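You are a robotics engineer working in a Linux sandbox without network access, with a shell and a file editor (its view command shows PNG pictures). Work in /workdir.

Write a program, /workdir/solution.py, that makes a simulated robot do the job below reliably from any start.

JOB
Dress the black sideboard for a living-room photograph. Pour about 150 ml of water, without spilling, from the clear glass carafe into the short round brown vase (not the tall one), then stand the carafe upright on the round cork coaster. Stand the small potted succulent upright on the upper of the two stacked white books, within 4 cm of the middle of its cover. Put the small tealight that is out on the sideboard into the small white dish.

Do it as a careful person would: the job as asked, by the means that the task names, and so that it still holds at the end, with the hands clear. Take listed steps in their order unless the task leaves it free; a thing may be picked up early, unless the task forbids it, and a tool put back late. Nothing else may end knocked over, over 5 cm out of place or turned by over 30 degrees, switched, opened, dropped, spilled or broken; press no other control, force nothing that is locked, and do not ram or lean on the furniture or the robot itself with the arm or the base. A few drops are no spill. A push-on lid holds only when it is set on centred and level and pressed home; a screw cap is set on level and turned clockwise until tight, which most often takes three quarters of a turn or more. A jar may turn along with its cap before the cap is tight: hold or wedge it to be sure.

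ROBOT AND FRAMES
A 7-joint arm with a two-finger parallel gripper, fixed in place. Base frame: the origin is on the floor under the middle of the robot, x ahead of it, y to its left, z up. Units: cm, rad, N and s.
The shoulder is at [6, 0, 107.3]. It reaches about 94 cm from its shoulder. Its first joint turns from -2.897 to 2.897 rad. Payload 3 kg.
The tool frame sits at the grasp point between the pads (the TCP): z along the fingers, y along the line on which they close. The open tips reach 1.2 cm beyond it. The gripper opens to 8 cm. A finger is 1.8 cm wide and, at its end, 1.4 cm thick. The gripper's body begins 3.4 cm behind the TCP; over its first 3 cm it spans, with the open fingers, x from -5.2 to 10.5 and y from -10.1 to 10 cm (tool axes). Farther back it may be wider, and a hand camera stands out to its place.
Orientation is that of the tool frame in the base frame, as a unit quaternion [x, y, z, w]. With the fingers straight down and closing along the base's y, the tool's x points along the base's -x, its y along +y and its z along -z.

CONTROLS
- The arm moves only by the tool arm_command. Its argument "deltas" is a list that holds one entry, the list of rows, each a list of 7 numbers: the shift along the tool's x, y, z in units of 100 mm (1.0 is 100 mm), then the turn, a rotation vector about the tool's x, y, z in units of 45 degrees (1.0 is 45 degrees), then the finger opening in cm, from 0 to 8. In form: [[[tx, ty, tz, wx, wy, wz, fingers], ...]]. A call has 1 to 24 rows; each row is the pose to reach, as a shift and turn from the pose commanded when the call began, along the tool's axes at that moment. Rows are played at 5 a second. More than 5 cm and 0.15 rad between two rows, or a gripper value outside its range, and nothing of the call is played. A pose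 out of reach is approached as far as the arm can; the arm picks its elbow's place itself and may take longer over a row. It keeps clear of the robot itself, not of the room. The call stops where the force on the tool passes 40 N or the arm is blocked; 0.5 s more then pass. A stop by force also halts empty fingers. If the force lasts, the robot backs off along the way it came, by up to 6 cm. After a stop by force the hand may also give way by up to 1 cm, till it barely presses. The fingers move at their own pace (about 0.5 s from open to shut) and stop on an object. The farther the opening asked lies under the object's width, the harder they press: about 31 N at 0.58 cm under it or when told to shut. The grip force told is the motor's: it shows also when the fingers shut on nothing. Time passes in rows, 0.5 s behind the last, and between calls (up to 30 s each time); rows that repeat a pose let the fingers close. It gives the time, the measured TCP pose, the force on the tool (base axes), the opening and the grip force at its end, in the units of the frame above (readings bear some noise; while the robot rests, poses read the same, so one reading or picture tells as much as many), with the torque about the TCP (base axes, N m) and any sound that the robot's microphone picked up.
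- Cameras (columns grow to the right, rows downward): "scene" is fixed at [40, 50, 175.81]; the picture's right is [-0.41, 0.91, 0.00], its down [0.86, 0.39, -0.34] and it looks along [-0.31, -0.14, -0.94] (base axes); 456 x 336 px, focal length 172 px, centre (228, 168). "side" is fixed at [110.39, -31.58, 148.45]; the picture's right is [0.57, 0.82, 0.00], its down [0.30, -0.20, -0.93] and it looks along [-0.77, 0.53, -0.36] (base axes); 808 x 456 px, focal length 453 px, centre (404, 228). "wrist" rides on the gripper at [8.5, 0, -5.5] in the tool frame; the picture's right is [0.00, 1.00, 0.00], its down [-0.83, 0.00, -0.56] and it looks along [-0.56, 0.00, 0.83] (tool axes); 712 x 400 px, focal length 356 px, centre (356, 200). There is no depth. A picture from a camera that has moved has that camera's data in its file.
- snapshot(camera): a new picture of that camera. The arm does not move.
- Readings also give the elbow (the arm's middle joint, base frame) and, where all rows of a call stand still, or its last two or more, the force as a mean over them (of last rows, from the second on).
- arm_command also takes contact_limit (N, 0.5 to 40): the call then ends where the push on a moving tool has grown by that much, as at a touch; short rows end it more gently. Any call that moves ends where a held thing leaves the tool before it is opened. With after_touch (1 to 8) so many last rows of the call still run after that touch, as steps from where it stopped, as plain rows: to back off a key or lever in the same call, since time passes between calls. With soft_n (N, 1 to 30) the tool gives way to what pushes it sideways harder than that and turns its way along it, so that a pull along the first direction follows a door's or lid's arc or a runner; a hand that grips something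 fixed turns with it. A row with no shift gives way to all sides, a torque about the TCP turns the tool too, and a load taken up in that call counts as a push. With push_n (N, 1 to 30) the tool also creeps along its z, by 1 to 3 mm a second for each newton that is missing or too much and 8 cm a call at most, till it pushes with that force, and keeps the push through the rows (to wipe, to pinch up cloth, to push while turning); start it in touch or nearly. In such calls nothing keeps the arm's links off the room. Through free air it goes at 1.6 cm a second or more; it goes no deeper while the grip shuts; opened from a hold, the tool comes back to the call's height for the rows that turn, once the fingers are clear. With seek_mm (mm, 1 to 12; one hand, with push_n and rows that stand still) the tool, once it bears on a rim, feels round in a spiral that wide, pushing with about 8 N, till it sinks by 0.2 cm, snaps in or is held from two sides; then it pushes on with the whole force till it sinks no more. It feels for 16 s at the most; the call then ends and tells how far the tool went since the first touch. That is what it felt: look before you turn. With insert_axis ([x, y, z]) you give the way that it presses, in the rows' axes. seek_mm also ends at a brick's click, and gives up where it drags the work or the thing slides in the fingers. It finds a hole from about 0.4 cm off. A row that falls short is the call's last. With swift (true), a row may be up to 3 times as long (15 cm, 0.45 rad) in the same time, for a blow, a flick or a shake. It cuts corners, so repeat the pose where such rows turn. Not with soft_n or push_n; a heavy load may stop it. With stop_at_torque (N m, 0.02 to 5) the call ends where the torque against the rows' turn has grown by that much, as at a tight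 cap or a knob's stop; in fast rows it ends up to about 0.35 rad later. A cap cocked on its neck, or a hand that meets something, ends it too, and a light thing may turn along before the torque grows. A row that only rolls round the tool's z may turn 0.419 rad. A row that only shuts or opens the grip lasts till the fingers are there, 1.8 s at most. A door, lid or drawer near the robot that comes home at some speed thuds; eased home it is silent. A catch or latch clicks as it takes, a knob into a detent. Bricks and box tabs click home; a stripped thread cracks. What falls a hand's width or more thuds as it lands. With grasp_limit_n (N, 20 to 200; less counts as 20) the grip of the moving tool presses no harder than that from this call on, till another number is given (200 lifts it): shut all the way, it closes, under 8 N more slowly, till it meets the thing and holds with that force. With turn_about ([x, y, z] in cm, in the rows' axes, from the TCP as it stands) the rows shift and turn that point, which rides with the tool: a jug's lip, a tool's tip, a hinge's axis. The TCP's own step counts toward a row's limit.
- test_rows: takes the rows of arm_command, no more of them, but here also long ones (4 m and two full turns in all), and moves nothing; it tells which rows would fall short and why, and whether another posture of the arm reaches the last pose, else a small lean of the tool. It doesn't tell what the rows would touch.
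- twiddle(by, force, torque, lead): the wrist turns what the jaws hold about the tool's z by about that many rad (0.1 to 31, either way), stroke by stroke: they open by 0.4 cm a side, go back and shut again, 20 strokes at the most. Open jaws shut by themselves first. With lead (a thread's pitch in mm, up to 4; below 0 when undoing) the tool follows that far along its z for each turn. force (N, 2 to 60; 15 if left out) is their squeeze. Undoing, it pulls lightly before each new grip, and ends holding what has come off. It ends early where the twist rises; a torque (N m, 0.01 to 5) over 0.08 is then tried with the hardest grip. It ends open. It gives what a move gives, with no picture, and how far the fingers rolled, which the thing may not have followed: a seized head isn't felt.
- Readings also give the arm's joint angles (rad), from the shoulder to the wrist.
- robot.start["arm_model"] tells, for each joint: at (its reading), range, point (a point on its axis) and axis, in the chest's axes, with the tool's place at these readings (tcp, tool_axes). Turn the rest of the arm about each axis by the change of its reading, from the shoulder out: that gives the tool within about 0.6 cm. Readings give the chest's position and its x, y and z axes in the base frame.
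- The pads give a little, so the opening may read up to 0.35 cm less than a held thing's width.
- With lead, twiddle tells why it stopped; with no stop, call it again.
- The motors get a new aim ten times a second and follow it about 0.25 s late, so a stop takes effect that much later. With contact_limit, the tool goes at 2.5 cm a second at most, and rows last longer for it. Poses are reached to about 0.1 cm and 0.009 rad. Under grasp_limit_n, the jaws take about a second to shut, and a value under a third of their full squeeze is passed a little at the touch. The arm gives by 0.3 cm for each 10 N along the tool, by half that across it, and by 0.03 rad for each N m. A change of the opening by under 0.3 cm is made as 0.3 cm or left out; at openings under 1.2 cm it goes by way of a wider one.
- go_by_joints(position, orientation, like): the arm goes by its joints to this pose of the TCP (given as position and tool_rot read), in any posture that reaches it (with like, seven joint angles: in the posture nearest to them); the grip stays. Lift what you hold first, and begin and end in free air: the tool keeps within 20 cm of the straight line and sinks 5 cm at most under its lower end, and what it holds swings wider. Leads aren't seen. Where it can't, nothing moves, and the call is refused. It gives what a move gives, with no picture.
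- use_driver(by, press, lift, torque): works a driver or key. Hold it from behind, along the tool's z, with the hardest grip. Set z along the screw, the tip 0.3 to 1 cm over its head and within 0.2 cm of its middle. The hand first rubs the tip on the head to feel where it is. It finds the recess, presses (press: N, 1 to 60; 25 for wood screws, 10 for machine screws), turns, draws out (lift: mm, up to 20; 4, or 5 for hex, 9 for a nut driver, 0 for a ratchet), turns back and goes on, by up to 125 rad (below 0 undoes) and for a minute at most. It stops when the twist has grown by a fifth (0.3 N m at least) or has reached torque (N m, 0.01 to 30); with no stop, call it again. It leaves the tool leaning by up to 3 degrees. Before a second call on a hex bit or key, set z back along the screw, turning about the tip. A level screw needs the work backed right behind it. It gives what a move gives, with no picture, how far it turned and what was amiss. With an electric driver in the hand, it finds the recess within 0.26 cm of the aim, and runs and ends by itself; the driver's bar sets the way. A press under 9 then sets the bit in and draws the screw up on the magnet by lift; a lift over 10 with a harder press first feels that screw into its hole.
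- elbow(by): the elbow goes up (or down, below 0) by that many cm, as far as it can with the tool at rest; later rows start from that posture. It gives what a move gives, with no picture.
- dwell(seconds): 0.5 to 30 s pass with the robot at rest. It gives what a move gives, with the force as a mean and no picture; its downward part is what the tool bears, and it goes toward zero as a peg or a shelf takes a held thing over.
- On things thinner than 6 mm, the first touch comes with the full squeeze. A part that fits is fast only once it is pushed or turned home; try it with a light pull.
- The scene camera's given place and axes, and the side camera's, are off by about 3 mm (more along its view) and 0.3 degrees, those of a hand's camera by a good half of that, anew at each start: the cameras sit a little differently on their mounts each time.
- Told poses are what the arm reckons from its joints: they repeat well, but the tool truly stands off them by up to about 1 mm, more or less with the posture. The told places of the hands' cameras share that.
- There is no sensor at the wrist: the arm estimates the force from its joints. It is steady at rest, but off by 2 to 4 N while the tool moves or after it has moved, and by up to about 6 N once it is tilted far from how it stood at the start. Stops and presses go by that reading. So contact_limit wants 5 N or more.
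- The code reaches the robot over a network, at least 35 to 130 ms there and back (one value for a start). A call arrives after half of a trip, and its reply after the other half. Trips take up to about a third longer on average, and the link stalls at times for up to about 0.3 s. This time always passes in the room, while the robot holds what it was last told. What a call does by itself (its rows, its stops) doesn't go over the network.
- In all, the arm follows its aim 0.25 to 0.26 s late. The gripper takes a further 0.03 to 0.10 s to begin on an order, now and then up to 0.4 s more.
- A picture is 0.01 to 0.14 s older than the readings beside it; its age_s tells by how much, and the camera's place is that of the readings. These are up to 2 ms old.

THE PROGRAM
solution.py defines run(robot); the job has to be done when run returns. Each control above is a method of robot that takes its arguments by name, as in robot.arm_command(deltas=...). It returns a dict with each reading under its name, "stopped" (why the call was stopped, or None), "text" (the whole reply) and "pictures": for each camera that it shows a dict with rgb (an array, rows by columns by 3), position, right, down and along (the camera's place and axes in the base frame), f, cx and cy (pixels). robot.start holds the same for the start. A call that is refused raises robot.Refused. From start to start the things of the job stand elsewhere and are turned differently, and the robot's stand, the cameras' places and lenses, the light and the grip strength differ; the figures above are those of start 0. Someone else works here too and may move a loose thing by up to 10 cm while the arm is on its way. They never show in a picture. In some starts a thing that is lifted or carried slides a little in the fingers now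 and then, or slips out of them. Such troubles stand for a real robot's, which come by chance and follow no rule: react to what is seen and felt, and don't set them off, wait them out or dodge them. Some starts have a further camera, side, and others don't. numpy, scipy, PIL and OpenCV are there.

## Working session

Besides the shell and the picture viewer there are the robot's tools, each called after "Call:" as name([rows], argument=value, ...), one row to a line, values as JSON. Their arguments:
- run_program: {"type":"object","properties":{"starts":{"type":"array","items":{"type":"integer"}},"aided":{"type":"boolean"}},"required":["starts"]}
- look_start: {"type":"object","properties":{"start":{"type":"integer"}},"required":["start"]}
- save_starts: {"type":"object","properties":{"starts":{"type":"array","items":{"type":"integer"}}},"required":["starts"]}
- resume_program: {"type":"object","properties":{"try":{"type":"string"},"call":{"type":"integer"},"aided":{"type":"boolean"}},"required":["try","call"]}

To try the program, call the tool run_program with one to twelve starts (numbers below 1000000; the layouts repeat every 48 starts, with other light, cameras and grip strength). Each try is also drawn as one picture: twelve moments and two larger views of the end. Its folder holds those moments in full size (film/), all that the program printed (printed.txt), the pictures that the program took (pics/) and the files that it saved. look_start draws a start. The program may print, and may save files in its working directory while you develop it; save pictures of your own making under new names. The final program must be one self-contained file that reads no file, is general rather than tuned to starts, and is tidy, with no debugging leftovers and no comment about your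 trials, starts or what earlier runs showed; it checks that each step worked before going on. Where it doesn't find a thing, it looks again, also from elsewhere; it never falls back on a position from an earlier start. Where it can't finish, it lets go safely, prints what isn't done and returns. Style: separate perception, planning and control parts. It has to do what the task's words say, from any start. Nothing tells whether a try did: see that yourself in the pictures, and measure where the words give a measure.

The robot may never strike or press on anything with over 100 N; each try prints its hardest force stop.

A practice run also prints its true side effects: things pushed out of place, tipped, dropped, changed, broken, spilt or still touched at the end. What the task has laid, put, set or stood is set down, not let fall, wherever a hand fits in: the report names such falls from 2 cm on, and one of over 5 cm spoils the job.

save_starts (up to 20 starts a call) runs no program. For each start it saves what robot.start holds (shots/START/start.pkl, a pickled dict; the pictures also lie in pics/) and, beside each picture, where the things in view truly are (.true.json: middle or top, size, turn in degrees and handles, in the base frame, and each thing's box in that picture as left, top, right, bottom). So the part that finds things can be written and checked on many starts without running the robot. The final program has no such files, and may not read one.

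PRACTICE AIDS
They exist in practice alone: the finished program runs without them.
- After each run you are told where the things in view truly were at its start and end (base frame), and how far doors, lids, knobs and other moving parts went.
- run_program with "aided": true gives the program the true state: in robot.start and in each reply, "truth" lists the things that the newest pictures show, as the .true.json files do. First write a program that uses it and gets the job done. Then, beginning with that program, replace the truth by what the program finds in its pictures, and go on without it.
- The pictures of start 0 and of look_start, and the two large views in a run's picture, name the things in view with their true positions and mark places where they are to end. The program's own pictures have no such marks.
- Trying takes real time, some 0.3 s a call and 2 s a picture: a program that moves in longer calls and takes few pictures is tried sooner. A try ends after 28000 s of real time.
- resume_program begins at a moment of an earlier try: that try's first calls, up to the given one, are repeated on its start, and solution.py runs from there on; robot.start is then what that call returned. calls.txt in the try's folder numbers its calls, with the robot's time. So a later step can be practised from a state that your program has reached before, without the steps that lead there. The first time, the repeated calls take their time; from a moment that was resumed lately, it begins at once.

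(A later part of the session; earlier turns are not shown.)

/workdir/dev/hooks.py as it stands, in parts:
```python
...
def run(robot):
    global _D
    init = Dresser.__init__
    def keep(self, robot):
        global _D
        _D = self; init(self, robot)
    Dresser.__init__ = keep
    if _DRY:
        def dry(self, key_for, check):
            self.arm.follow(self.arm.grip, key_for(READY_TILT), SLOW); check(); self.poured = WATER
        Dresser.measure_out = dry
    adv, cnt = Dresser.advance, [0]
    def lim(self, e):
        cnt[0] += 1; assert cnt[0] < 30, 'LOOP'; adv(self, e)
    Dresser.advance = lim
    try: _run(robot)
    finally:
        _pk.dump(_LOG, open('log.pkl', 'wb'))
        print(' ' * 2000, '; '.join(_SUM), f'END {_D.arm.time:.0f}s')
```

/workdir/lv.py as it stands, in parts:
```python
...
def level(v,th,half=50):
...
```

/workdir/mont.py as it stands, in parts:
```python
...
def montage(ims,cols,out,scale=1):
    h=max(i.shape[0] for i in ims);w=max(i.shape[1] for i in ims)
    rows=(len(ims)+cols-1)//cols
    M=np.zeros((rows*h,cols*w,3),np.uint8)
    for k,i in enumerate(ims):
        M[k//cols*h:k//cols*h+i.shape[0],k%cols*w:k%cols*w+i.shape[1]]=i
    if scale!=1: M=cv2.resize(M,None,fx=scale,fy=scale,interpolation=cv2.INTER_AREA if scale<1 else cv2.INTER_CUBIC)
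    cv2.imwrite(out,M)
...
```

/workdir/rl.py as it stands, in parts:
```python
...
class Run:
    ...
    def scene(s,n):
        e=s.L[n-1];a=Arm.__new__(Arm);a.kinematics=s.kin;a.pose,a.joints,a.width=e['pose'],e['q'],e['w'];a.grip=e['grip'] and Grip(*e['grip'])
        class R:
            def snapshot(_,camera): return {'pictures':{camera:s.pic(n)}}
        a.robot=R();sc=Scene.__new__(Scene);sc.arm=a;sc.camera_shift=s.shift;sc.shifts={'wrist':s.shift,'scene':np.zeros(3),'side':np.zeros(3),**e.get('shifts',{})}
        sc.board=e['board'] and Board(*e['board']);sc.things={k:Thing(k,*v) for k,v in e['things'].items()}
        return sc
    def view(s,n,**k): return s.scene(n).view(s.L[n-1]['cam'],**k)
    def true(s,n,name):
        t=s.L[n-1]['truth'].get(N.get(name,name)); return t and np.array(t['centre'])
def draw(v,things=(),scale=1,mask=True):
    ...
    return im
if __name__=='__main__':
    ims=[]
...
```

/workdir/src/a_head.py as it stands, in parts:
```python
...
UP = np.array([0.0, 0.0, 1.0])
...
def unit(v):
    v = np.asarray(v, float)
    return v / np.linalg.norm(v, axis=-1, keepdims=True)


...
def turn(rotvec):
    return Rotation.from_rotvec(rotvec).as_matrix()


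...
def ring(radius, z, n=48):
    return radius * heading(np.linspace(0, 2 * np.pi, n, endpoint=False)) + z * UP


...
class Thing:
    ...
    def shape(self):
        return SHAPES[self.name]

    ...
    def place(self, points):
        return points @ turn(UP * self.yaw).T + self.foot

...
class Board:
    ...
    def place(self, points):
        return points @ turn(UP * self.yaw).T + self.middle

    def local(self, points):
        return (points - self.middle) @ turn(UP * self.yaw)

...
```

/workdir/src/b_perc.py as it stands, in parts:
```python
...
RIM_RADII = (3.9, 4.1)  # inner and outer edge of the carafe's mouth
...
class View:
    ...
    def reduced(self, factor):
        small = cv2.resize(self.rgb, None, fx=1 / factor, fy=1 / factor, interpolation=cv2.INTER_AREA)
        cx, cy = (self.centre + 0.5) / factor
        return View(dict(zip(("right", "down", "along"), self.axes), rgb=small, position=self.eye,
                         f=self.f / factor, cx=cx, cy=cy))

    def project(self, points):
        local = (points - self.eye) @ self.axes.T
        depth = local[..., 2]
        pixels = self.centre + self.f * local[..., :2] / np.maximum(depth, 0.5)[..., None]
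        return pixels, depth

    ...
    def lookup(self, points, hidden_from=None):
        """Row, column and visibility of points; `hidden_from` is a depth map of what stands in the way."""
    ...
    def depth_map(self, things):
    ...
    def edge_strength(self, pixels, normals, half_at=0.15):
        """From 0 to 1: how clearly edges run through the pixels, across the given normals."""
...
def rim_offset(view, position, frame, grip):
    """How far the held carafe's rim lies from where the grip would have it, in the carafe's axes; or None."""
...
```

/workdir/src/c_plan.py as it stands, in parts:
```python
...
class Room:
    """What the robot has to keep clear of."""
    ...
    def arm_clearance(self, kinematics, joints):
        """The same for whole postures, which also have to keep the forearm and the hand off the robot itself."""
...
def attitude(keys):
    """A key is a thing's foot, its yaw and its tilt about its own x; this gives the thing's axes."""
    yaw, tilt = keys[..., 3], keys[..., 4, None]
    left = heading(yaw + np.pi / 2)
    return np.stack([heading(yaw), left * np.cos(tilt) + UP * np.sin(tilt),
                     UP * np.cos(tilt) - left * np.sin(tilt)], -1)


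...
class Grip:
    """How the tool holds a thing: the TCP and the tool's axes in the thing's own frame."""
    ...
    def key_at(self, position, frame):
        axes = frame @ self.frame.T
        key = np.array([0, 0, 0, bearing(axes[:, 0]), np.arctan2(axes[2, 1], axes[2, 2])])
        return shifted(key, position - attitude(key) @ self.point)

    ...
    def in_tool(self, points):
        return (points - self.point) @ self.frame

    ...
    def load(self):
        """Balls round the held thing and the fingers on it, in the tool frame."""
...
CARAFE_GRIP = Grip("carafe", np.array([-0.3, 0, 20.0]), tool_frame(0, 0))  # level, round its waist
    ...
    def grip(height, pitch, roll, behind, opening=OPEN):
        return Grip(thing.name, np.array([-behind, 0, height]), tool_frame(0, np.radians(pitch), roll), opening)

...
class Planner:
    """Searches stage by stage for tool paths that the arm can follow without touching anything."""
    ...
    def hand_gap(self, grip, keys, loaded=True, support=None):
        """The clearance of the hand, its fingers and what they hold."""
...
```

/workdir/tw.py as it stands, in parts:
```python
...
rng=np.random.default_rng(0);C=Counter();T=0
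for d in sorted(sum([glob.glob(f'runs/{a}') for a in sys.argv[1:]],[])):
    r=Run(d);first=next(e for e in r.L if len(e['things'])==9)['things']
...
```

Call:
run_program(starts=[53,58,59,60], aided=true)

```text
start 53: the program ran to its end; ended at 268 s after 201 calls; force stops 0; side effects: none; picture: runs/013_start53/film.png
truly, at the start (base frame, cm): carafe middle [39.0, 48.9, 110.8], turned -148.0 degrees; round vase middle [7.1, 82.4, 106.7], turned -57.0 degrees; coaster middle [41.6, 29.5, 98.5], turned -48.0 degrees; succulent middle [60.1, 27.9, 103.4], turned -44.0 degrees; travel guide middle [17.2, 60.4, 102.7], turned -41.0 degrees; tealight middle [62.6, 6.9, 99.0], turned -48.0 degrees; trinket dish middle [55.9, 43.3, 99.4], turned -176.0 degrees
truly, at the end (base frame, cm): carafe middle [42.0, 29.5, 111.4], turned 178.0 degrees; round vase middle [7.1, 82.4, 106.7], turned -57.0 degrees; coaster middle [41.6, 29.5, 98.5], turned -48.0 degrees; succulent middle [17.4, 60.5, 109.4], turned 9.0 degrees; travel guide middle [17.2, 60.4, 102.7], turned -41.0 degrees; tealight middle [55.8, 43.2, 99.8], turned -73.0 degrees; trinket dish middle [56.0, 43.2, 99.4], turned -176.0 degrees
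truly, parts that move: travel guide cover turns from 0 (shut) to 178 (open) degrees: -0 at the start, -0 to -0 on the way, -0 at the end; gardening book cover turns from 0 (shut) to 178 (open) degrees: -0 at the start, -0 to -0 on the way, -0 at the end; top drawer slides from 0 (shut) to 300 (open) mm: 0 at the start, 0 to 0 on the way, 0 at the end; radio volume knob turns from 0 (shut) to 270 (open) degrees: 0 at the start, 0 to 0 on the way, 0 at the end; radio tuning knob turns from 0 (shut) to 270 (open) degrees: 0 at the start, 0 to 0 on the way, 0 at the end
1.8, -0.8, -1.3] w 4.72 0.1 q [-0.23 -0.13  0.33  0.64  0.29  2.42  0.15] 
264s go off
[ 0.08 -0.09  0.13  0.6   0.22  2.43  0.2 ]
   t 266.1 [ 48.14  27.24 140.66] F [-0.5, 2.8, -1.1] w 4.72 0.0 q [0.16 0.39 0.56 0.63 0.05 2.36 0.16] 
   t 268.2 [ 20.82  26.05 148.18] F [-2.0, 1.1, 0.7] w 4.72 0.2 q [ 1.01 -0.41  0.03  1.35  0.01  2.2  -0.01] 
   pic 71 wrist
   pic 72 scene
Done, with about 152 ml poured.
                                                                                                                                                                                                                                                                                                                                                                                                                                                                                                                                                                                                                                                                                                                                                                                                                                                                                                                                                                                                                                                                                                                                                                                                                                                                                                                                                                                                                                                                       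                                                                                                                                                                                                                                                                                                                                                                                                                                                                                                                                                                                                          40s took w7.09; 121s poured 152; 178s took w7.72; 229s took w3.71; 264s go off END 268s

start 58: the program ran to its end; ended at 257 s after 194 calls; force stops 0; side effects: none; picture: runs/013_start58/film.png
truly, at the start (base frame, cm): carafe middle [32.0, 38.7, 110.8], turned 19.0 degrees; round vase middle [5.0, 90.4, 106.7], turned -143.0 degrees; coaster middle [44.0, 58.1, 98.5], turned 56.0 degrees; succulent middle [53.1, 26.2, 103.4], turned -36.0 degrees; travel guide middle [20.3, 69.7, 102.7], turned -41.0 degrees; tealight middle [65.5, 44.2, 99.0], turned 113.0 degrees; trinket dish middle [52.0, 47.7, 99.4], turned -135.0 degrees
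truly, at the end (base frame, cm): carafe middle [45.2, 59.3, 111.4], turned 88.0 degrees; round vase middle [5.0, 90.4, 106.7], turned -143.0 degrees; coaster middle [44.0, 58.1, 98.5], turned 56.0 degrees; succulent middle [20.3, 69.7, 109.4], turned -47.0 degrees; travel guide middle [20.3, 69.7, 102.7], turned -41.0 degrees; tealight middle [52.6, 47.2, 99.8], turned -147.0 degrees; trinket dish middle [52.6, 47.4, 99.4], turned -133.0 degrees
truly, parts that move: travel guide cover turns from 0 (shut) to 178 (open) degrees: -0 at the start, -0 to -0 on the way, -0 at the end; gardening book cover turns from 0 (shut) to 178 (open) degrees: -0 at the start, -0 to -0 on the way, -0 at the end; top drawer slides from 0 (shut) to 300 (open) mm: 0 at the start, 0 to 0 on the way, 0 at the end; radio volume knob turns from 0 (shut) to 270 (open) degrees: 0 at the start, 0 to 0 on the way, 0 at the end; radio tuning knob turns from 0 (shut) to 270 (open) degrees: 0 at the start, 0 to 0 on the way, 0 at the end
, 103.9]->[52.6, 47.2, 99.8]
254s TRUE trinket dish [52.0, 47.7, 99.4]->[52.6, 47.4, 99.4]
   pic 70 wrist
  seen tealight [52.67 47.26 99.  ] 99 q0.55 err [0.07 0.06]
254s > stand_back
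   t 256.6 [ 21.48  25.75 148.16] F [-1.5, 0.4, -0.4] w 4.7 0.1 q [ 1.02 -0.41  0.01  1.36  0.    2.19 -0.  ] 
   pic 71 wrist
   pic 72 scene
Done, with about 152 ml poured.
                                                                                                                                                                                                                                                                                                                                                                                                                                                                                                                                                                                                                                                                                                                                                                                                                                                                                                                                                                                                                                                                                                                                                                                                                                                                                                                                                                                                                                                                                                                                                                                                                                                                                                                                                                                                                                                                                                                                                                                                                                                                                 40s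 took w6.98; 126s poured 152; 176s took w7.73; 222s took w3.72; 254s TRUE trinket dish [52.0, 47.7, 99.4]->[52.6, 47.4, 99.4] END 257s

start 59: the program ran to its end; ended at 278 s after 200 calls; force stops 0; side effects: none; picture: runs/013_start59/film.png
truly, at the start (base frame, cm): carafe middle [29.4, 32.0, 110.8], turned -130.0 degrees; round vase middle [-0.5, 79.0, 106.7], turned -46.0 degrees; coaster middle [39.9, 49.2, 98.5], turned 45.0 degrees; succulent middle [38.9, 18.7, 103.4], turned -151.0 degrees; travel guide middle [12.9, 57.6, 102.7], turned -41.0 degrees; tealight middle [51.5, 2.8, 99.0], turned -45.0 degrees; trinket dish middle [49.9, 38.9, 99.4], turned 92.0 degrees
truly, at the end (base frame, cm): carafe middle [39.8, 49.2, 111.4], turned -101.0 degrees; round vase middle [-0.5, 79.0, 106.7], turned -46.0 degrees; coaster middle [39.9, 49.2, 98.5], turned 45.0 degrees; succulent middle [12.9, 57.5, 109.4], turned -67.0 degrees; travel guide middle [12.9, 57.6, 102.7], turned -41.0 degrees; tealight middle [49.9, 38.8, 99.8], turned -21.0 degrees; trinket dish middle [49.9, 38.8, 99.4], turned 92.0 degrees
truly, parts that move: radio volume knob turns from 0 (shut) to 270 (open) degrees: 0 at the start, 0 to 0 on the way, 0 at the end; radio tuning knob turns from 0 (shut) to 270 (open) degrees: 0 at the start, 0 to 0 on the way, 0 at the end; travel guide cover turns from 0 (shut) to 178 (open) degrees: -0 at the start, -0 to -0 on the way, -0 at the end; gardening book cover turns from 0 (shut) to 178 (open) degrees: -0 at the start, -0 to -0 on the way, -0 at the end; top drawer slides from 0 (shut) to 300 (open) mm: 0 at the start, 0 to 0 on the way, 0 at the end
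95  32.17 123.86] F [2.3, 0.5, -0.4] w 4.71 0.0 q [-0.04  0.02  0.74  1.6  -0.12  1.65 -0.73] 
275s TRUE tealight [49.9, 38.6, 103.8]->[49.9, 38.8, 99.8]
   pic 66 wrist
  seen tealight [49.89 38.62 99.  ] 0 q0.65 err [-0.01 -0.18]
275s > stand_back
   t 277.4 [ 24.99  23.22 148.19] F [1.7, 1.2, -1.2] w 4.71 0.1 q [ 0.87 -0.41  0.01  1.35  0.    2.2  -0.01] 
   pic 67 wrist
   pic 68 scene
Done, with about 151 ml poured.
                                                                                                                                                                                                                                                                                                                                                                                                                                                                                                                                                                                                                                                                                                                                                                                                                                                                                                                                                                                                                                                                                                                                                                                                                                                                                                                                                                                                                                                                                                                                                                                                                                                                                                                                                                                                                                                                                                                                                                                                                                                       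                          47s took w7.1; 146s poured 151; 200s took w7.72; 252s took w3.72 END 277s

start 60: the program crashed; ended at 440 s after 325 calls; force stops 0; side effects: tealight is still touched; picture: runs/013_start60/film.png
truly, at the start (base frame, cm): carafe middle [45.0, 10.2, 110.8], turned 0.0 degrees; round vase middle [52.0, 59.0, 106.7], turned -19.0 degrees; coaster middle [63.0, 10.2, 98.5], turned 0.0 degrees; succulent middle [51.4, -6.1, 103.4], turned 176.0 degrees; travel guide middle [49.9, 35.2, 102.7], turned -86.0 degrees; tealight middle [36.9, -27.4, 99.0], turned 176.0 degrees; trinket dish middle [69.3, -7.8, 99.4], turned -36.0 degrees; travel guide cover middle [50.2, 35.2, 104.0], turned to -0.0 degrees (shut 0.0, open 178.0); gardening book cover middle [50.2, 35.2, 101.0], turned to -0.0 degrees (shut 0.0, open 178.0); gardening book middle [49.8, 35.2, 99.7], turned -90.0 degrees
truly, at the end (base frame, cm): carafe middle [59.4, 4.8, 111.3], turned -99.0 degrees; round vase middle [52.0, 59.0, 106.7], turned -19.0 degrees; coaster middle [62.9, 10.3, 98.6], turned -1.0 degrees; succulent middle [49.9, 35.3, 109.4], turned 177.0 degrees; travel guide middle [49.9, 35.2, 102.7], turned -86.0 degrees; tealight middle [45.2, -27.2, 99.1], turned 174.0 degrees; trinket dish middle [69.3, -7.8, 99.4], turned -36.0 degrees; radio volume knob middle [54.1, -43.0, 103.8], turned to 0.0 degrees (shut 0.0, open 270.0); radio middle [59.2, -37.8, 107.8], turned -90.0 degrees; radio tuning knob middle [54.1, -47.7, 103.8], turned to 0.0 degrees (shut 0.0, open 270.0)
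truly, parts that move: travel guide cover turns from 0 (shut) to 178 (open) degrees: -0 at the start, -0 to -0 on the way, -0 at the end; gardening book cover turns from 0 (shut) to 178 (open) degrees: -0 at the start, -0 to -0 on the way, -0 at the end; radio volume knob turns from 0 (shut) to 270 (open) degrees: 0 at the start, 0 to 0 on the way, 0 at the end; radio tuning knob turns from 0 (shut) to 270 (open) degrees: 0 at the start, 0 to 0 on the way, 0 at the end; top drawer slides from 0 (shut) to 300 (open) mm: 0 at the start, 0 to 0 on the way, 0 at the end
                                                                                                                                                                                                                                                                                                                                                                                                                   39s took w7.1; 120s poured 258; 161s saw carafe #46 NONE; 161s ! take: the carafe is not where it was; 181s saw carafe #53 NONE; 181s ! take: the carafe is not where it was; 201s saw carafe #60 NONE; 201s ! take: the carafe is not where it was; 210s saw carafe #61 q0.46 e[0.22 1.08]; 223s saw carafe #67 NONE; 223s ! take: the carafe is not where it was; 237s saw carafe #70 q0.49 e[0.64 0.95]; 243s saw carafe #74 NONE; 243s ! take: the carafe is not where it was; 259s saw carafe #77 q0.49 e[0.56 0.98]; 262s saw carafe #79 NONE; 262s ! take: the carafe is not where it was; 276s saw carafe #86 NONE; 276s ! take: the carafe is not where it was; 289s saw carafe #89 q0.50 e[0.58 0.96]; 296s saw carafe #93 NONE; 296s ! take: the carafe is not where it was; 302s saw carafe #94 q0.45 e[0.69 0.92]; 307s saw carafe #96 q0.50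 e[0.57 0.95]; 310s ! take: the carafe is not where it was; 326s saw carafe #104 NONE; 326s ! take: the carafe is not where it was; 338s saw carafe #107 q0.50 e[0.58 1.02]; 344s saw carafe #111 NONE; 344s ! take: the carafe is not where it was; 371s took w7.75; 415s TRUE tealight [36.9, -27.4, 99.0]->[45.2, -27.3, 99.0]; 415s ! take: the tealight is not where it was; 440s took w3.7 END 440s
Traceback (most recent call last):
  File "solution.py", line 1756, in run
    try: _run(robot)
         ~~~~^^^^^^^
  File "solution.py", line 1657, in run
    dresser.dress()
    ~~~~~~~~~~~~~^^
  File "solution.py", line 1645, in dress
    self.run_errand(errand)
    ~~~~~~~~~~~~~~~^^^^^^^^
  File "solution.py", line 1625, in run_errand
    self.attempt(self.advance, errand)
    ~~~~~~~~~~~~^^^^^^^^^^^^^^^^^^^^^^
  File "solution.py", line 1610, in attempt
    step(*arguments)
    ~~~~^^^^^^^^^^^^
  File "solution.py", line 1754, in lim
    cnt[0] += 1; assert cnt[0] < 30, 'LOOP'; adv(self, e)
                        ^^^^^^^^^^^
AssertionError: LOOP
```

```bash
cd /workdir; sed -i "s/' ' \* 2000/' ' * 2500/" dev/hooks.py; export OMP_NUM_THREADS=1; awk '/^   t 96/,/^   t 150/' runs/013_start60/printed.txt | awk '/> seek/{exit} {print}' | grep -vE '^   t (9|10|11[0-3])' | sed -E 's/ q \[.*\]//; s/ +/ /g' | head -90
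```

```text
 W 96.65 [-14.71, 1.05, -14.4] tilt 83.04 now 16 end 36
97s > look_past_load
 pic 28 wrist
 grip [-0.3 0. 20. ] [0. 0. 0.]
 W 98.15 [-14.73, 1.04, -14.33] tilt 83.04 now 10 end 18
 W 99.25 [-14.7, 1.03, -14.31] tilt 83.04 now 5 end 9
 T 100.00 1.96
 W 101.05 [-12.49, 0.38, -13.17] tilt 84.83 now 12 end 27
101s > look_past_load
 pic 29 wrist
 grip [-0.3 0. 20. ] [0. 0. 0.]
 W 102.55 [-12.02, 0.49, -11.88] tilt 85.00 now 24 end 38
 W 103.65 [-12.29, 1.01, -11.57] tilt 84.83 now 29 end 41
 T 104.40 0.91
 W 105.55 [-10.27, -1.17, -11.67] tilt 85.63 now 37 end 55
106s > look_past_load
 pic 30 wrist
 grip [-0.3 0. 20. ] [0. 0. 0.]
 W 107.05 [-10.23, -1.16, -11.63] tilt 85.69 now 35 end 46
 W 108.15 [-10.23, -1.14, -11.6] tilt 85.69 now 43 end 54
 T 108.90 2.50
 W 110.05 [-7.85, -0.17, -12.94] tilt 88.19 now 64 end 103
110s > look_past_load
 pic 31 wrist
 grip [-0.84 0.04 20.32] [ 0. 1.53 -6.06]
 W 111.55 [-7.84, -0.18, -12.86] tilt 82.14 now 46 end 65
 W 112.65 [-7.82, -0.17, -12.81] tilt 82.14 now 52 end 71
 t 114.1 [ 57.07 54.54 122.07] F [1.7, 1.5, -9.2] w 7.16 37.8 
 T 113.80 8.22
 t 115.1 [ 57.01 54.51 122.12] F [1.68, 1.08, -8.12] w 7.16 38.9 
 W 114.85 [1.68, 1.08, -8.12] tilt 90.44 now 157 end 287
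115s > look_past_load
 pic 32 wrist
 grip [-0.3 -0. 19.99] [ 0. 0. -4.13]
 t 116.6 [ 57.02 54.53 122.09] F [1.65, 1.11, -7.5] w 7.16 37.8 
 W 116.35 [1.65, 1.11, -7.5] tilt 92.48 now 239 end 314
 t 118.6 [ 57.93 53.93 121.86] F [1.2, 1.7, -6.7] w 7.16 37.4 
 t 120.2 [ 57.94 53.94 121.84] F [1.23, 1.68, -6.67] w 7.16 38.3 
120s poured 258
 t 125.7 [ 46.88 38.72 128.91] F [1.7, 1.8, -6.1] w 7.05 37.4 
126s > put
126s > carry
 t 126.7 [ 46.92 38.68 130.24] F [1.0, 0.6, -8.2] w 7.05 36.9 
127s > look_past_load
 pic 33 wrist
 grip [-0.3 -0. 19.99] [ 0. 0. -3.58]
 pic 34 scene
 t 131.4 [ 62.76 9.96 130.16] F [1.1, 1.9, -7.3] w 7.05 37.6 
131s > look_past_load
 pic 35 wrist
 grip [-0.3 -0. 19.99] [ 0. 0. -3.58]
 pic 36 scene
 t 135.0 [ 62.6 9.85 122.85] F [1.3, -0.3, -5.7] w 7.05 37.2 
135s > look_past_load
 pic 37 wrist
 grip [-0.85 -0. 19.96] [ 0. 1.59 -4.68]
 pic 38 scene
 pic 39 wrist
 t 138.1 [ 62.23 9.48 120.25] F [1.7, 0.7, -6.0] w 7.05 37.4 
 t 141.0 [ 62.25 9.53 118.91] F [1.4, -0.2, -2.8] w 7.05 36.9 stopped in row 11: the force on the tool changed by as much as was ask
 t 142.0 [ 62.24 9.53 118.92] F [1.45, -0.22, -3.4] w 7.05 37.1 
142s > release
 t 143.6 [ 62.28 9.58 118.94] F [2.22, -0.51, -0.59] w 7.99 0.0 
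 t 146.2 [ 60.01 7.51 118.86] F [4.7, 1.3, -2.1] w 7.99 0.0 
 t 148.2 [ 56.24 4.37 118.71] F [2.8, 0.8, -1.4] w 7.99 0.0 
```

View /workdir/runs/013_start60/film.png

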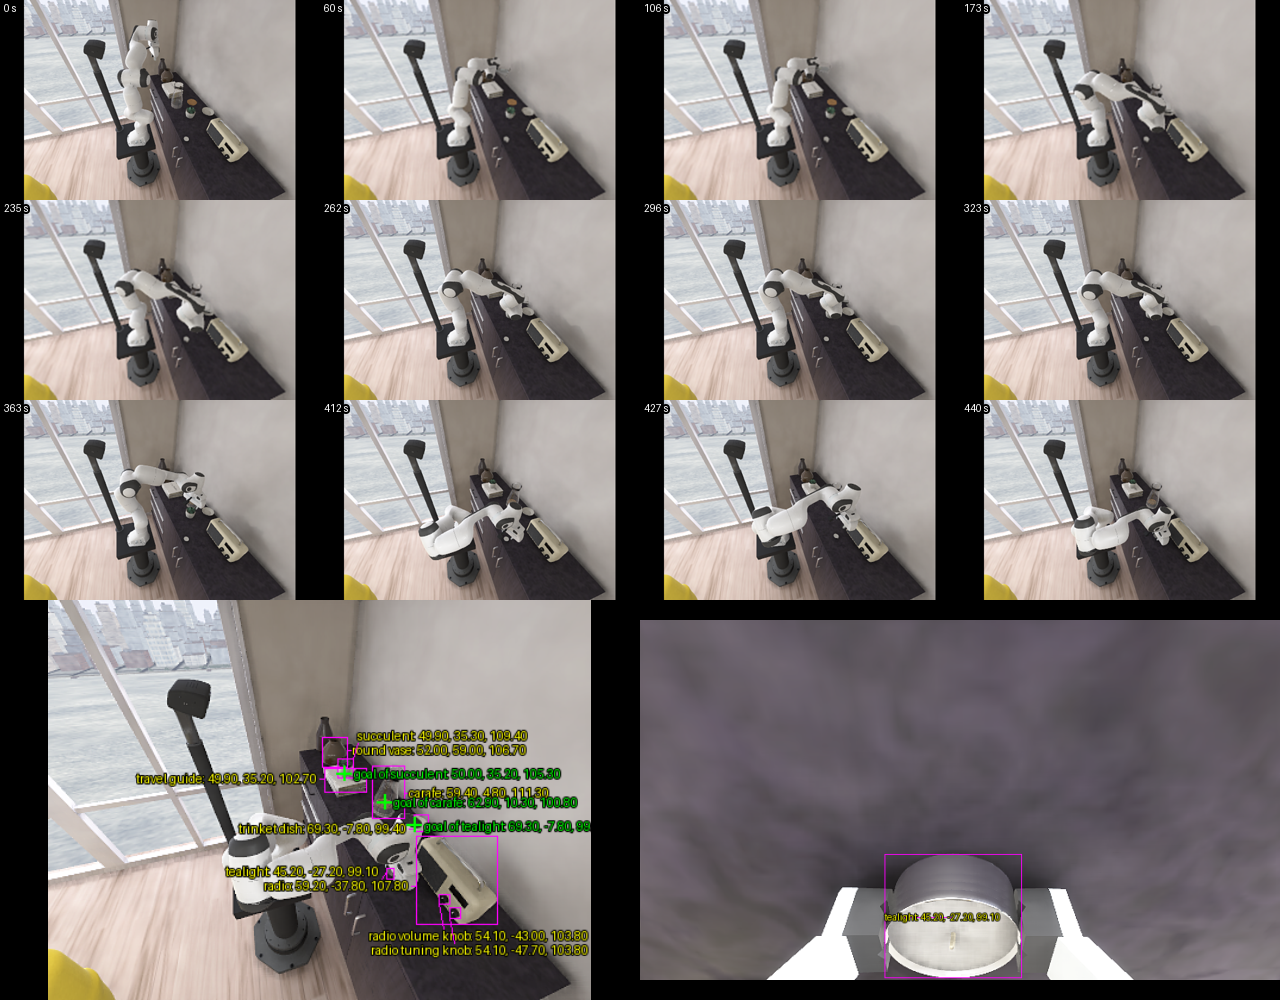

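```bash
cd /workdir && export OMP_NUM_THREADS=1; grep -E '^   t ' runs/013_start60/printed.txt | awk '$2>38 && $2<72' | sed -E 's/ +/ /g' | cut -c1-130; grep -E 'seen' runs/013_start60/printed.txt | head -9; python3 - <<'E'
from rl import *
r=Run('t60');sc=r.scene(20);print(sc.board, np.degrees(sc.board.yaw))
for n in (16,18,20,24,28,31,32,33,35,37,39):
    e=r.L[n-1];g=Grip(*e['grip']);k=g.key_at(*e['pose']);pl=Planner(r.kin,Room(sc.board,r.scene(n).standing),None)
    t=e['truth']['carafe'];print(n,e['cam'],e['t'],k[:3],np.degrees(k[3:]),pl.hand_gap(g,k[None]),pl.room.arm_clearance(r.kin,e['q'][None]),k[:3]+attitude(k)@[0,0,12.6],{a:b for a,b in t.items() if a not in('name','box','size')})
E
ls runs/013_start60/film; python3 rl.py 3 .7 t60 17 19 22 31 32 39
```

```text
 t 39.1 [ 45.08 10.04 118.15] F [-1.78, 0.37, 0.34] w 7.1 37.7 q [ 0.51 -0.44 -0.74 2.54 1.23 1.55 0.97] 
 t 43.0 [ 45.15 10.04 130.24] F [1.1, 0.6, -11.0] w 7.1 37.9 q [ 0.49 -0.59 -0.63 2.39 1.24 1.52 1.26] 
 t 47.2 [ 46.77 38.73 130.12] F [1.3, 0.1, -9.5] w 7.1 37.7 q [ 0.62 -0.4 0.11 2.27 2.32 0.45 0.82] 
 t 48.8 [ 46.86 38.67 129.03] F [0.8, 0.7, -8.9] w 7.1 37.7 q [ 0.61 -0.39 0.12 2.29 2.35 0.46 0.78] 
 t 53.7 [ 49.59 38.54 126.37] F [0.5, 0.9, -8.2] w 7.1 37.2 q [ 0.41 -0.33 0.25 2.29 2.33 0.59 -0.19] 
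 t 58.8 [ 57.94 54. 123.93] F [0.7, -0.8, -11.1] w 7.1 38.3 q [ 0.45 0.23 0.38 1.69 2.52 0.39 -0.73] 
 t 60.0 [ 57.94 53.93 121.81] F [0.8, 1.0, -8.3] w 7.1 38.0 q [ 0.45 0.24 0.37 1.72 2.56 0.42 -0.77] 
 t 61.1 [ 57.92 53.94 121.81] F [0.88, 0.91, -8.35] w 7.1 38.4 q [ 0.46 0.24 0.37 1.72 2.56 0.42 -0.77] 
 t 62.6 [ 57.93 53.94 121.81] F [0.9, 0.9, -8.34] w 7.1 38.0 q [ 0.46 0.24 0.37 1.72 2.56 0.42 -0.77] 
 t 63.7 [ 57.92 53.94 121.81] F [0.88, 0.91, -8.34] w 7.1 37.8 q [ 0.46 0.24 0.37 1.72 2.56 0.42 -0.77] 
 t 64.5 [ 57.9 54.01 121.79] F [-0.8, 0.5, -9.5] w 7.1 38.1 q [ 0.46 0.24 0.37 1.72 2.57 0.42 -0.8 ] 
 t 65.6 [ 57.9 54.01 121.83] F [-0.52, 0.78, -9.84] w 7.1 38.0 q [ 0.46 0.24 0.37 1.72 2.57 0.42 -0.81] 
 t 67.1 [ 57.9 54.01 121.83] F [-0.64, 0.84, -9.76] w 7.1 37.9 q [ 0.46 0.24 0.37 1.72 2.57 0.42 -0.81] 
 t 68.2 [ 57.9 54.01 121.83] F [-0.64, 0.87, -9.72] w 7.1 38.0 q [ 0.46 0.24 0.37 1.72 2.57 0.42 -0.81] 
 t 69.0 [ 57.84 54.17 121.9 ] F [-1.0, 0.2, -10.1] w 7.1 37.5 q [ 0.46 0.24 0.37 1.72 2.55 0.41 -0.81] 
 t 70.0 [ 57.84 54.16 121.9 ] F [-1.32, 0.48, -9.77] w 7.1 37.8 q [ 0.46 0.24 0.37 1.72 2.55 0.41 -0.81] 
 t 71.5 [ 57.84 54.16 121.9 ] F [-1.47, 0.56, -9.7] w 7.1 38.4 q [ 0.46 0.24 0.37 1.72 2.55 0.41 -0.81] 
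  seen radio [ 58.92 -37.52  98.2 ] -90 q0.80 err None
  seen books [49.82 35.21 98.2 ] -86 q0.73 err [-0.08  0.01]
  seen succulent [51.11 -6.12 98.2 ] 198 q0.67 err [-0.29 -0.02]
  seen vase [52.08 58.92 98.2 ] 0 q0.61 err [ 0.08 -0.08]
  seen tall vase [50.9  76.75 98.2 ] 0 q0.45 err None
  seen carafe [44.95 10.22 98.2 ] 0 q0.63 err [-0.05  0.02]
  seen dish [69.05 -7.87 98.2 ] 0 q0.87 err [-0.25 -0.07]
  seen coaster [62.87 10.09 98.2 ] 0 q0.79 err [-0.13 -0.11]
  seen tealight [ 36.8  -27.36  98.2 ] 0 q0.86 err [-0.1   0.04]
Board(middle=array([55.71,  5.34, 98.2 ]), yaw=np.float64(-1.5699236621688994)) -89.95
16 wrist 48.8 [ 47.02  38.93 109.03] [58.79  0.  ] [4.17] [5.51] [ 47.02  38.93 121.63] {'centre': [46.9, 38.8, 121.7], 'yaw': -30.0, 'tilt': 0, 'foot_top_z': [109.0, 134.4]}
18 wrist 53.7 [ 64.44  30.64 115.54] [ 60.96 -57.22] [7.56] [4.66] [ 55.18  35.78 122.36] {'centre': [55.0, 35.6, 122.4], 'yaw': -29.0, 'tilt': 57, 'foot_top_z': [110.9, 133.9]}
20 wrist 61.1 [ 74.36  44.78 115.03] [ 59.95 -70.18] [1.83] [12.] [ 64.1   50.71 119.3 ] {'centre': [63.9, 50.5, 119.3], 'yaw': -31.0, 'tilt': 70, 'foot_top_z': [109.8, 128.8]}
24 wrist 79.1 [ 74.61  44.8  117.12] [ 59.71 -76.15] [1.62] [12.] [ 64.05  50.97 120.14] {'centre': [63.9, 50.8, 120.1], 'yaw': -30.0, 'tilt': 76, 'foot_top_z': [111.6, 128.6]}
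28 wrist 96.9 [ 74.99  45.13 119.6 ] [ 60.04 -83.04] [1.3] [12.] [ 64.15  51.37 121.12] {'centre': [63.9, 50.9, 120.9], 'yaw': -29.0, 'tilt': 81, 'foot_top_z': [113.4, 128.4]}
31 wrist 110.3 [ 74.99  45.11 121.51] [ 60.16 -88.19] [1.33] [12.] [ 64.06  51.38 121.91] {'centre': [63.8, 51.0, 121.7], 'yaw': -25.0, 'tilt': 86, 'foot_top_z': [115.3, 128.1]}
32 wrist 115.1 [ 75.25  45.52 122.31] [ 61.38 -90.44] [1.15] [12.] [ 64.19  51.55 122.22] {'centre': [63.5, 50.9, 122.7], 'yaw': 155.0, 'tilt': 94, 'foot_top_z': [116.2, 129.2]}
33 wrist 126.7 [ 46.93  39.02 110.25] [59.84  0.46] [5.37] [5.48] [ 47.02  38.97 122.85] {'centre': [47.2, 38.4, 123.0], 'yaw': -33.0, 'tilt': 4, 'foot_top_z': [109.8, 136.2]}
35 wrist 131.4 [ 63.02  10.12 110.17] [41.51 -0.14] [10.21] [7.76] [ 63.    10.15 122.77] {'centre': [63.0, 9.6, 123.0], 'yaw': -52.0, 'tilt': 4, 'foot_top_z': [109.8, 136.2]}
37 wrist 135.0 [ 62.77  10.11 102.86] [41.51  0.22] [3.39] [8.68] [ 62.81  10.07 115.46] {'centre': [62.8, 9.5, 115.6], 'yaw': -52.0, 'tilt': 4, 'foot_top_z': [102.5, 128.8]}
39 wrist 135.0 [ 62.93  10.76 102.9 ] [41.48  1.33] [3.37] [8.68] [ 63.13  10.55 115.5 ] {'centre': [62.8, 9.5, 115.7], 'yaw': -52.0, 'tilt': 4, 'foot_top_z': [102.5, 128.8]}
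00_0s.png
01_60s.png
02_106s.png
03_173s.png
04_235s.png
05_262s.png
06_296s.png
07_323s.png
08_363s.png
09_412s.png
10_427s.png
11_440s.png
```

View /workdir/v/a.jpg

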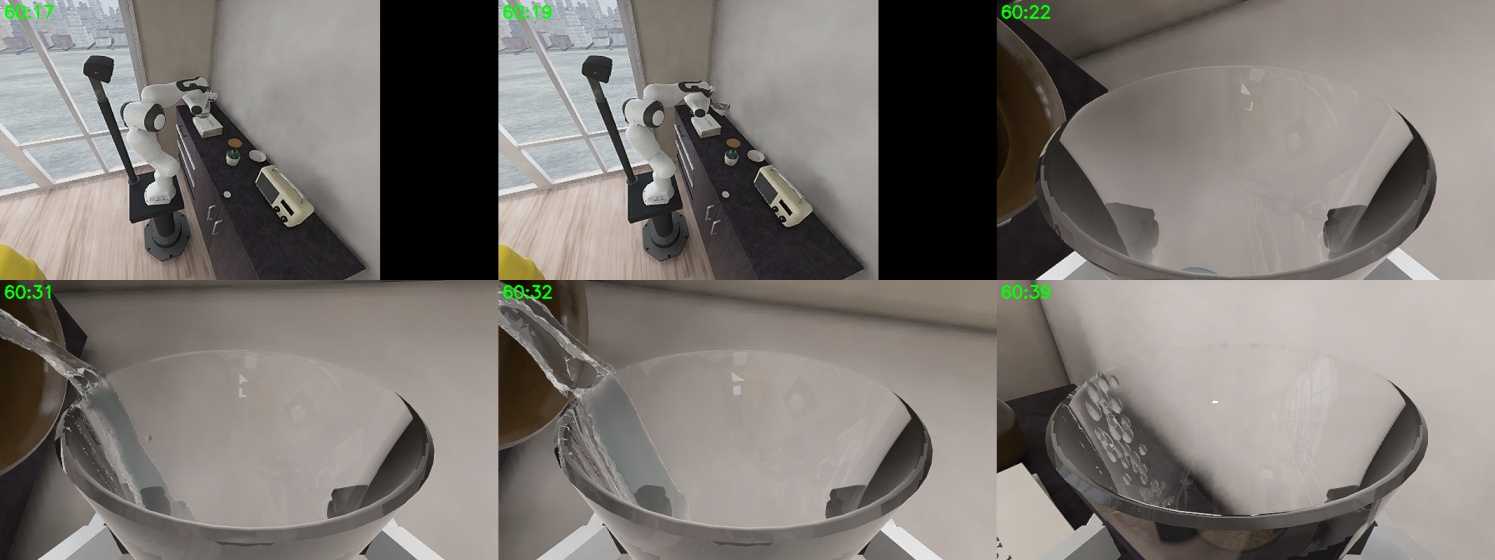

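```bash
cd /workdir && export OMP_NUM_THREADS=1; cat > t17.py <<'E'
from rl import *
ims=[]
for s in (48,49,50,51,52,53,54,55,56,57,58,59,60):
    r=Run(f't{s}');b=r.scene(8).board;X,Y=np.meshgrid(np.arange(-110,-76,.25),np.arange(17,29,.25));acc=np.zeros(X.size)
    P=b.place(np.column_stack([X.ravel(),Y.ravel(),0*X.ravel()]))[:,None]+np.arange(8,70,4)[:,None]*UP
    for n,e in enumerate(r.L[:70],1):
        if e['cam']=='wrist' and not (e['grip'] and abs(Grip(*e['grip']).key_at(*e['pose'])[4])>1.25):
            v=r.view(n);mid=P[len(P)//2+70]
            if v.lookup(mid)[2].sum()<2: continue
            nm=unit(v.project(mid+UP)[0]-v.project(mid)[0])[:,::-1]*[1,-1];hid=v.depth_map(r.scene(max(n,8)).standing)
            acc+=((v.edge_strength(v.project(P)[0],nm,.05)-.08)*v.lookup(P,hid)[2]).sum(1)
    k=acc.argmax();print(s,X.ravel()[k],Y.ravel()[k],round(acc[k],1),b.local(r.scene(8).things['radio'].foot)[:2],b.local(r.scene(8).things['tall vase'].foot)[:2])
E
python3 t17.py
```

```text
48 -110.0 17.0 0.0 [53.64  0.16] [-61.09  -7.45]
49 -88.75 21.0 39.7 [48.74  3.02] [-66.72  -5.25]
50 -100.25 28.75 13.9 [53.65 10.06] [-61.26   2.21]
51 -87.5 23.75 47.1 [56.94  5.13] [-56.87  -3.09]
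52 -110.0 17.0 0.0 [66.45  5.05] [-48.16  -2.97]
53 -87.75 23.5 10.2 [58.21  4.97] [-56.2   -2.78]
54 -88.0 22.5 19.2 [53.49  8.95] [-61.03   1.  ]
55 -83.25 18.25 5.0 [56.41  5.  ] [-59.29  -3.09]
56 -110.0 17.0 0.0 [53.78 10.59] [-60.22   2.32]
57 -110.0 17.0 0.0 [47.27  2.49] [-67.36  -3.35]
58 -97.5 27.5 9.7 [53.88  8.91] [-59.19  -0.46]
59 -98.0 28.25 13.1 [46.75  4.9 ] [-67.52  -3.28]
60 -89.0 21.5 76.4 [42.86  3.17] [-71.42  -4.75]
```

```bash
cd /workdir && export OMP_NUM_THREADS=1; for s in 53 58 59 60; do echo $s; grep -E '^  grip' runs/013_start$s/printed.txt | sed -E 's/ +/ /g; s/-0\. /0. /g; s/-0\.\]/0.]/g' | uniq -c | tr '\n' ';'; echo; done; cat > t18.py <<'E'
from rl import *
ims=[]
for a in sys.argv[1:]:
    if not a.isdigit(): r=Run(a);continue
    n=int(a);v=r.view(n);p,f=r.L[n-1]['pose'];o=rim_offset(v,p,f,CARAFE_GRIP);im=draw(v,mask=False);print(r.start,n,o,r.shift)
    for off,col in ((np.zeros(3),(0,255,0)),(o,(0,0,255))):
        for rad in RIM_RADII:
            for u in v.project(p+CARAFE_GRIP.in_tool(ring(rad,25.2,72)+off)@f.T)[0]: cv2.circle(im,np.int32(u+.5).tolist(),1,col,-1)
    ims.append(im)
montage(ims,2,'v/a.jpg',1)
E
grep -B1 -E '^  grip' runs/013_start58/printed.txt | grep pic | tail -3; python3 t18.py t60 22 31 33 37
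```

```text
53
     20  grip [-0.3 0. 20. ] [0. 0. 0.];
58
     20  grip [-0.3 0. 20. ] [0. 0. 0.];
59
     22  grip [-0.3 0. 20. ] [0. 0. 0.];
60
     15  grip [-0.3 0. 20. ] [0. 0. 0.];      1  grip [-0.84 0.04 20.32] [ 0. 1.53 -6.06];      1  grip [-0.3 0. 19.99] [ 0. 0. -4.13];      2  grip [-0.3 0. 19.99] [ 0. 0. -3.58];      1  grip [-0.85 0. 19.96] [ 0. 1.59 -4.68];
   pic 33 wrist
   pic 35 wrist
   pic 37 wrist
60 22 [-0.1   0.07  0.2 ] [ 0.2  -0.02  0.27]
60 31 [ 0.68 -0.55 -0.38] [ 0.2  -0.02  0.27]
60 33 [ 0.53 -0.33 -0.05] [ 0.2  -0.02  0.27]
60 37 [ 0.7  -0.42 -0.12] [ 0.2  -0.02  0.27]
```

View /workdir/v/a.jpg

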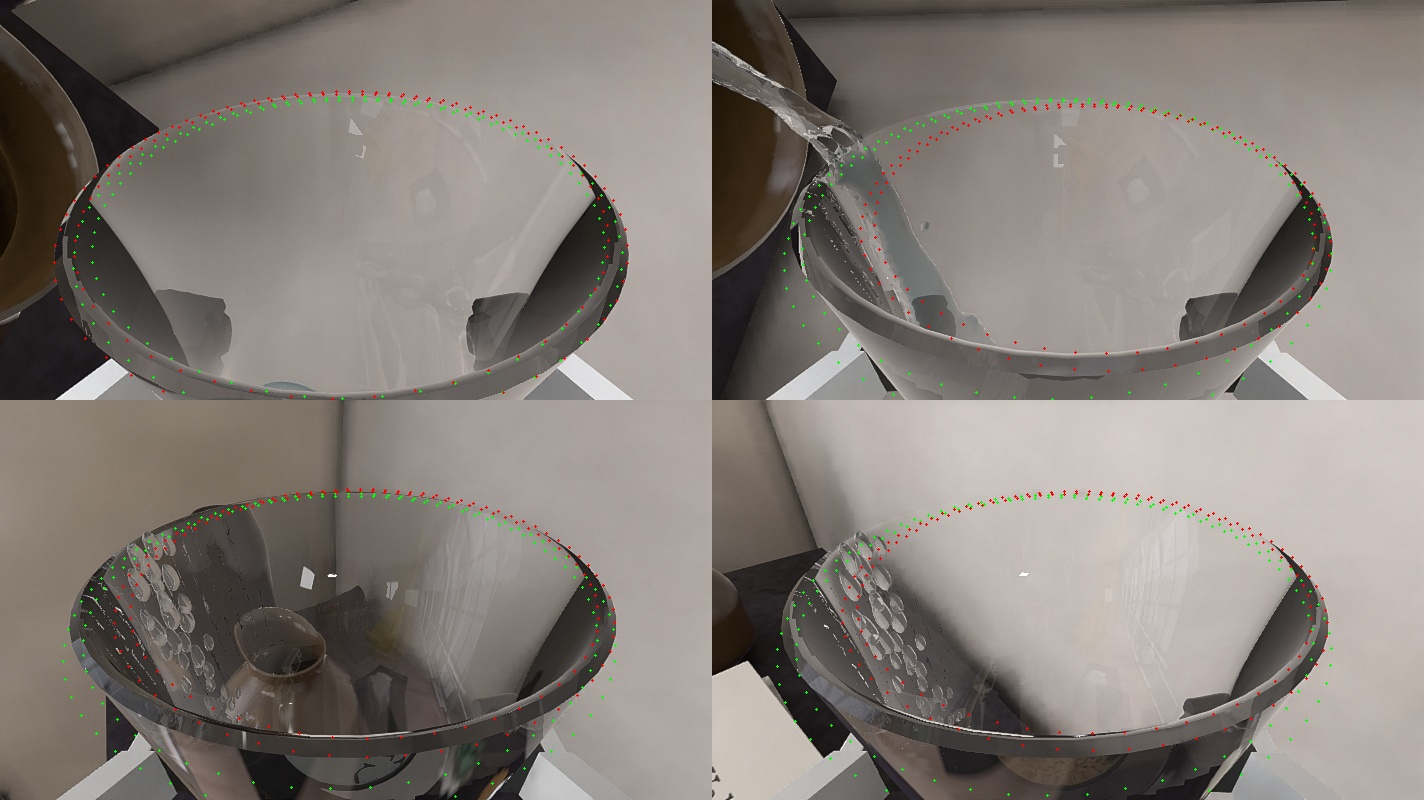

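```bash
cd /workdir && export OMP_NUM_THREADS=1 OPENBLAS_NUM_THREADS=1; cat > t19.py <<'E'
from rl import *
RIM=np.array([[3.95,0.0],[4.1,-0.07]])
def mk(position,frame,grip):
    def score(poses,level,rim=None,half=.15,pix=False):
        rim=RIM if rim is None else rim
        pts=np.vstack([ring(r,z,60) for r,z in rim])
        P=(pts@turn(poses[:,3:]).transpose(0,2,1)+poses[:,None,:3]+25.2*UP).reshape(len(poses),len(rim),-1,3)
        pixels=level.project(position+grip.in_tool(P)@frame.T)[0]
        if pix: return pixels
        normals=unit(np.roll(pixels,1,2)-np.roll(pixels,-1,2))[...,::-1]*[1,-1]
        within=((pixels>0)&(pixels<level.free.shape[::-1])).all(3)
        w=np.linalg.norm(np.roll(pixels,1,2)-np.roll(pixels,-1,2),axis=3)**PW;w/=w.sum((1,2),keepdims=True)
        return (level.edge_strength(pixels,normals,half)*within*w).sum((1,2))/(.7*(within*w).sum((1,2))+.3)
    return score
PW=float(os.environ.get('PW',1))
def fit(view,score,rng,seeds=None):
    poses=np.mgrid[-1:2:.25,-.4:.5:.2,-4.4:1.1:.25,0:1,-.1:.11:.1,0:1].reshape(6,-1).T if seeds is None else seeds
    for factor,step in ((8,.12),(8,.08),(4,.06),(4,.04),(2,.03),(2,.02),(1,.012),(1,.008)):
        best=poses[np.argsort(-score(poses,view.reduced(factor)))[:40]]
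        poses=np.vstack([best,(best+step*rng.normal(0,[1,.6,1,.15,.25,0],(25,len(best),6))).reshape(-1,6)])
    s=score(poses,view);return poses[s.argmax()],s.max()
if __name__=='__main__':
  rng=np.random.default_rng(0);out=[]
  for d in sorted(sum([glob.glob(f'runs/{a}') for a in sys.argv[2:]],[])):
    r=Run(d);k=0
    for n,e in enumerate(r.L,1):
        if e['cam']=='wrist' and e['grip'] and e['grip'][0]=='carafe':
            if not r.L[n-2]['grip']: sysd=r.true(n-1,'carafe')-e['things']['carafe'][0]-12.6*UP
            tilt=np.degrees(abs(CARAFE_GRIP.key_at(*e['pose'])[4]))
            if tilt>71.5 and n%4: continue
            v=r.view(n);t0=time.time();p,s=fit(v,mk(*e['pose'],CARAFE_GRIP),rng);t0=time.time()-t0
            c=e['pose'][0]+e['pose'][1]@CARAFE_GRIP.in_tool(turn(p[3:])@(-12.6*UP)+25.2*UP+p[:3]);c0=e['pose'][0]+e['pose'][1]@CARAFE_GRIP.in_tool(12.6*UP)
            A=e['pose'][1]@CARAFE_GRIP.frame.T;tr=r.true(n,'carafe')-sysd
            out.append((d,n,tilt,p,s,(c-tr)@A,(c0-tr)@A,t0))
  pickle.dump(out,open(sys.argv[1],'wb'))
E
cat > t20.py <<'E'
from rl import *
o=sum([pickle.load(open(f,'rb')) for f in sys.argv[1:]],[]);E=np.array([x[5] for x in o]);E0=np.array([x[6] for x in o]);P=np.array([x[3] for x in o])
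print(len(o),'time',np.mean([x[7] for x in o]),'score',np.percentile([x[4] for x in o],[0,5,50]),'median pose',np.median(P,0)*[1,1,1,57,57,0]);print('fit err med',np.median(E,0),'abs',np.percentile(abs(E-np.median(E,0)),[50,90,100],axis=0).T.round(2).tolist());print('nominal',np.median(E0,0),np.percentile(abs(E0),[50,90,100],axis=0).T.round(2).tolist())
for i in np.argsort(-np.linalg.norm(E-np.median(E,0),axis=1))[:10]: x=o[i];print(x[0][5:],x[1],f'{x[2]:.0f}',x[3][:5]*[1,1,1,57,57],f'{x[4]:.2f}',x[5],x[6])
E
(python3 t19.py r1.pkl '010*' '011*' & python3 t19.py r2.pkl '012*' '013*'; wait); python3 t20.py r1.pkl r2.pkl
```

```text
170 time 0.47150350879220404 score [0.2  0.29 0.46] median pose [-0.05 -0.01  0.04  0.45 -0.2   0.  ]
fit err med [-0.11  0.    0.05] abs [[0.11, 0.34, 1.58], [0.08, 0.4, 1.9], [0.1, 0.48, 1.27]]
nominal [-0.05 -0.11 -0.01] [[0.15, 0.68, 1.0], [0.12, 0.54, 1.72], [0.08, 0.51, 3.61]]
011_start53 20 76 [ 1.58 -0.21 -4.31  0.13 -2.41] 0.36 [ 1.41 -1.9  -1.22] [-0.7  -1.72  3.08]
011_start57 23 4 [ 0.43  0.29 -0.5  -2.42 -3.44] 0.26 [ 1.26 -1.06  0.05] [ 0.07 -0.81  0.51]
012_start53 43 0 [ 1.67  0.57 -0.67 -1.59  1.26] 0.21 [ 1.47 -0.09 -0.55] [ 0.07 -0.31  0.12]
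011_start53 21 6 [ 0.47  0.45 -3.17  1.37 -3.53] 0.36 [ 0.88 -0.84 -0.12] [-0.36 -1.59  3.02]
013_start58 39 0 [ 0.11  0.31  0.02 -4.16 -0.86] 0.22 [-0.46 -0.97 -0.04] [-0.76 -0.36 -0.1 ]
013_start58 37 0 [ 0.1   0.3  -0.   -4.08 -1.64] 0.22 [-0.29 -0.96  0.04] [-0.76 -0.36  0.  ]
011_start56 12 0 [-0.3  -0.07 -0.06 -0.28 -0.82] 0.55 [ 0.23 -0.88 -0.13] [ 0.35 -0.75 -0.07]
011_start56 20 70 [-0.36  0.03 -0.07  0.25 -0.47] 0.46 [-0.06 -0.2  -0.88] [ 0.2  -0.28 -0.81]
011_start56 14 57 [-0.39  0.08 -0.09 -0.15 -0.33] 0.49 [-0.11 -0.43 -0.76] [ 0.2  -0.48 -0.67]
011_start56 15 57 [-0.35  0.1  -0.03 -0.47 -0.38] 0.49 [-0.06 -0.4  -0.76] [ 0.2  -0.39 -0.72]
```

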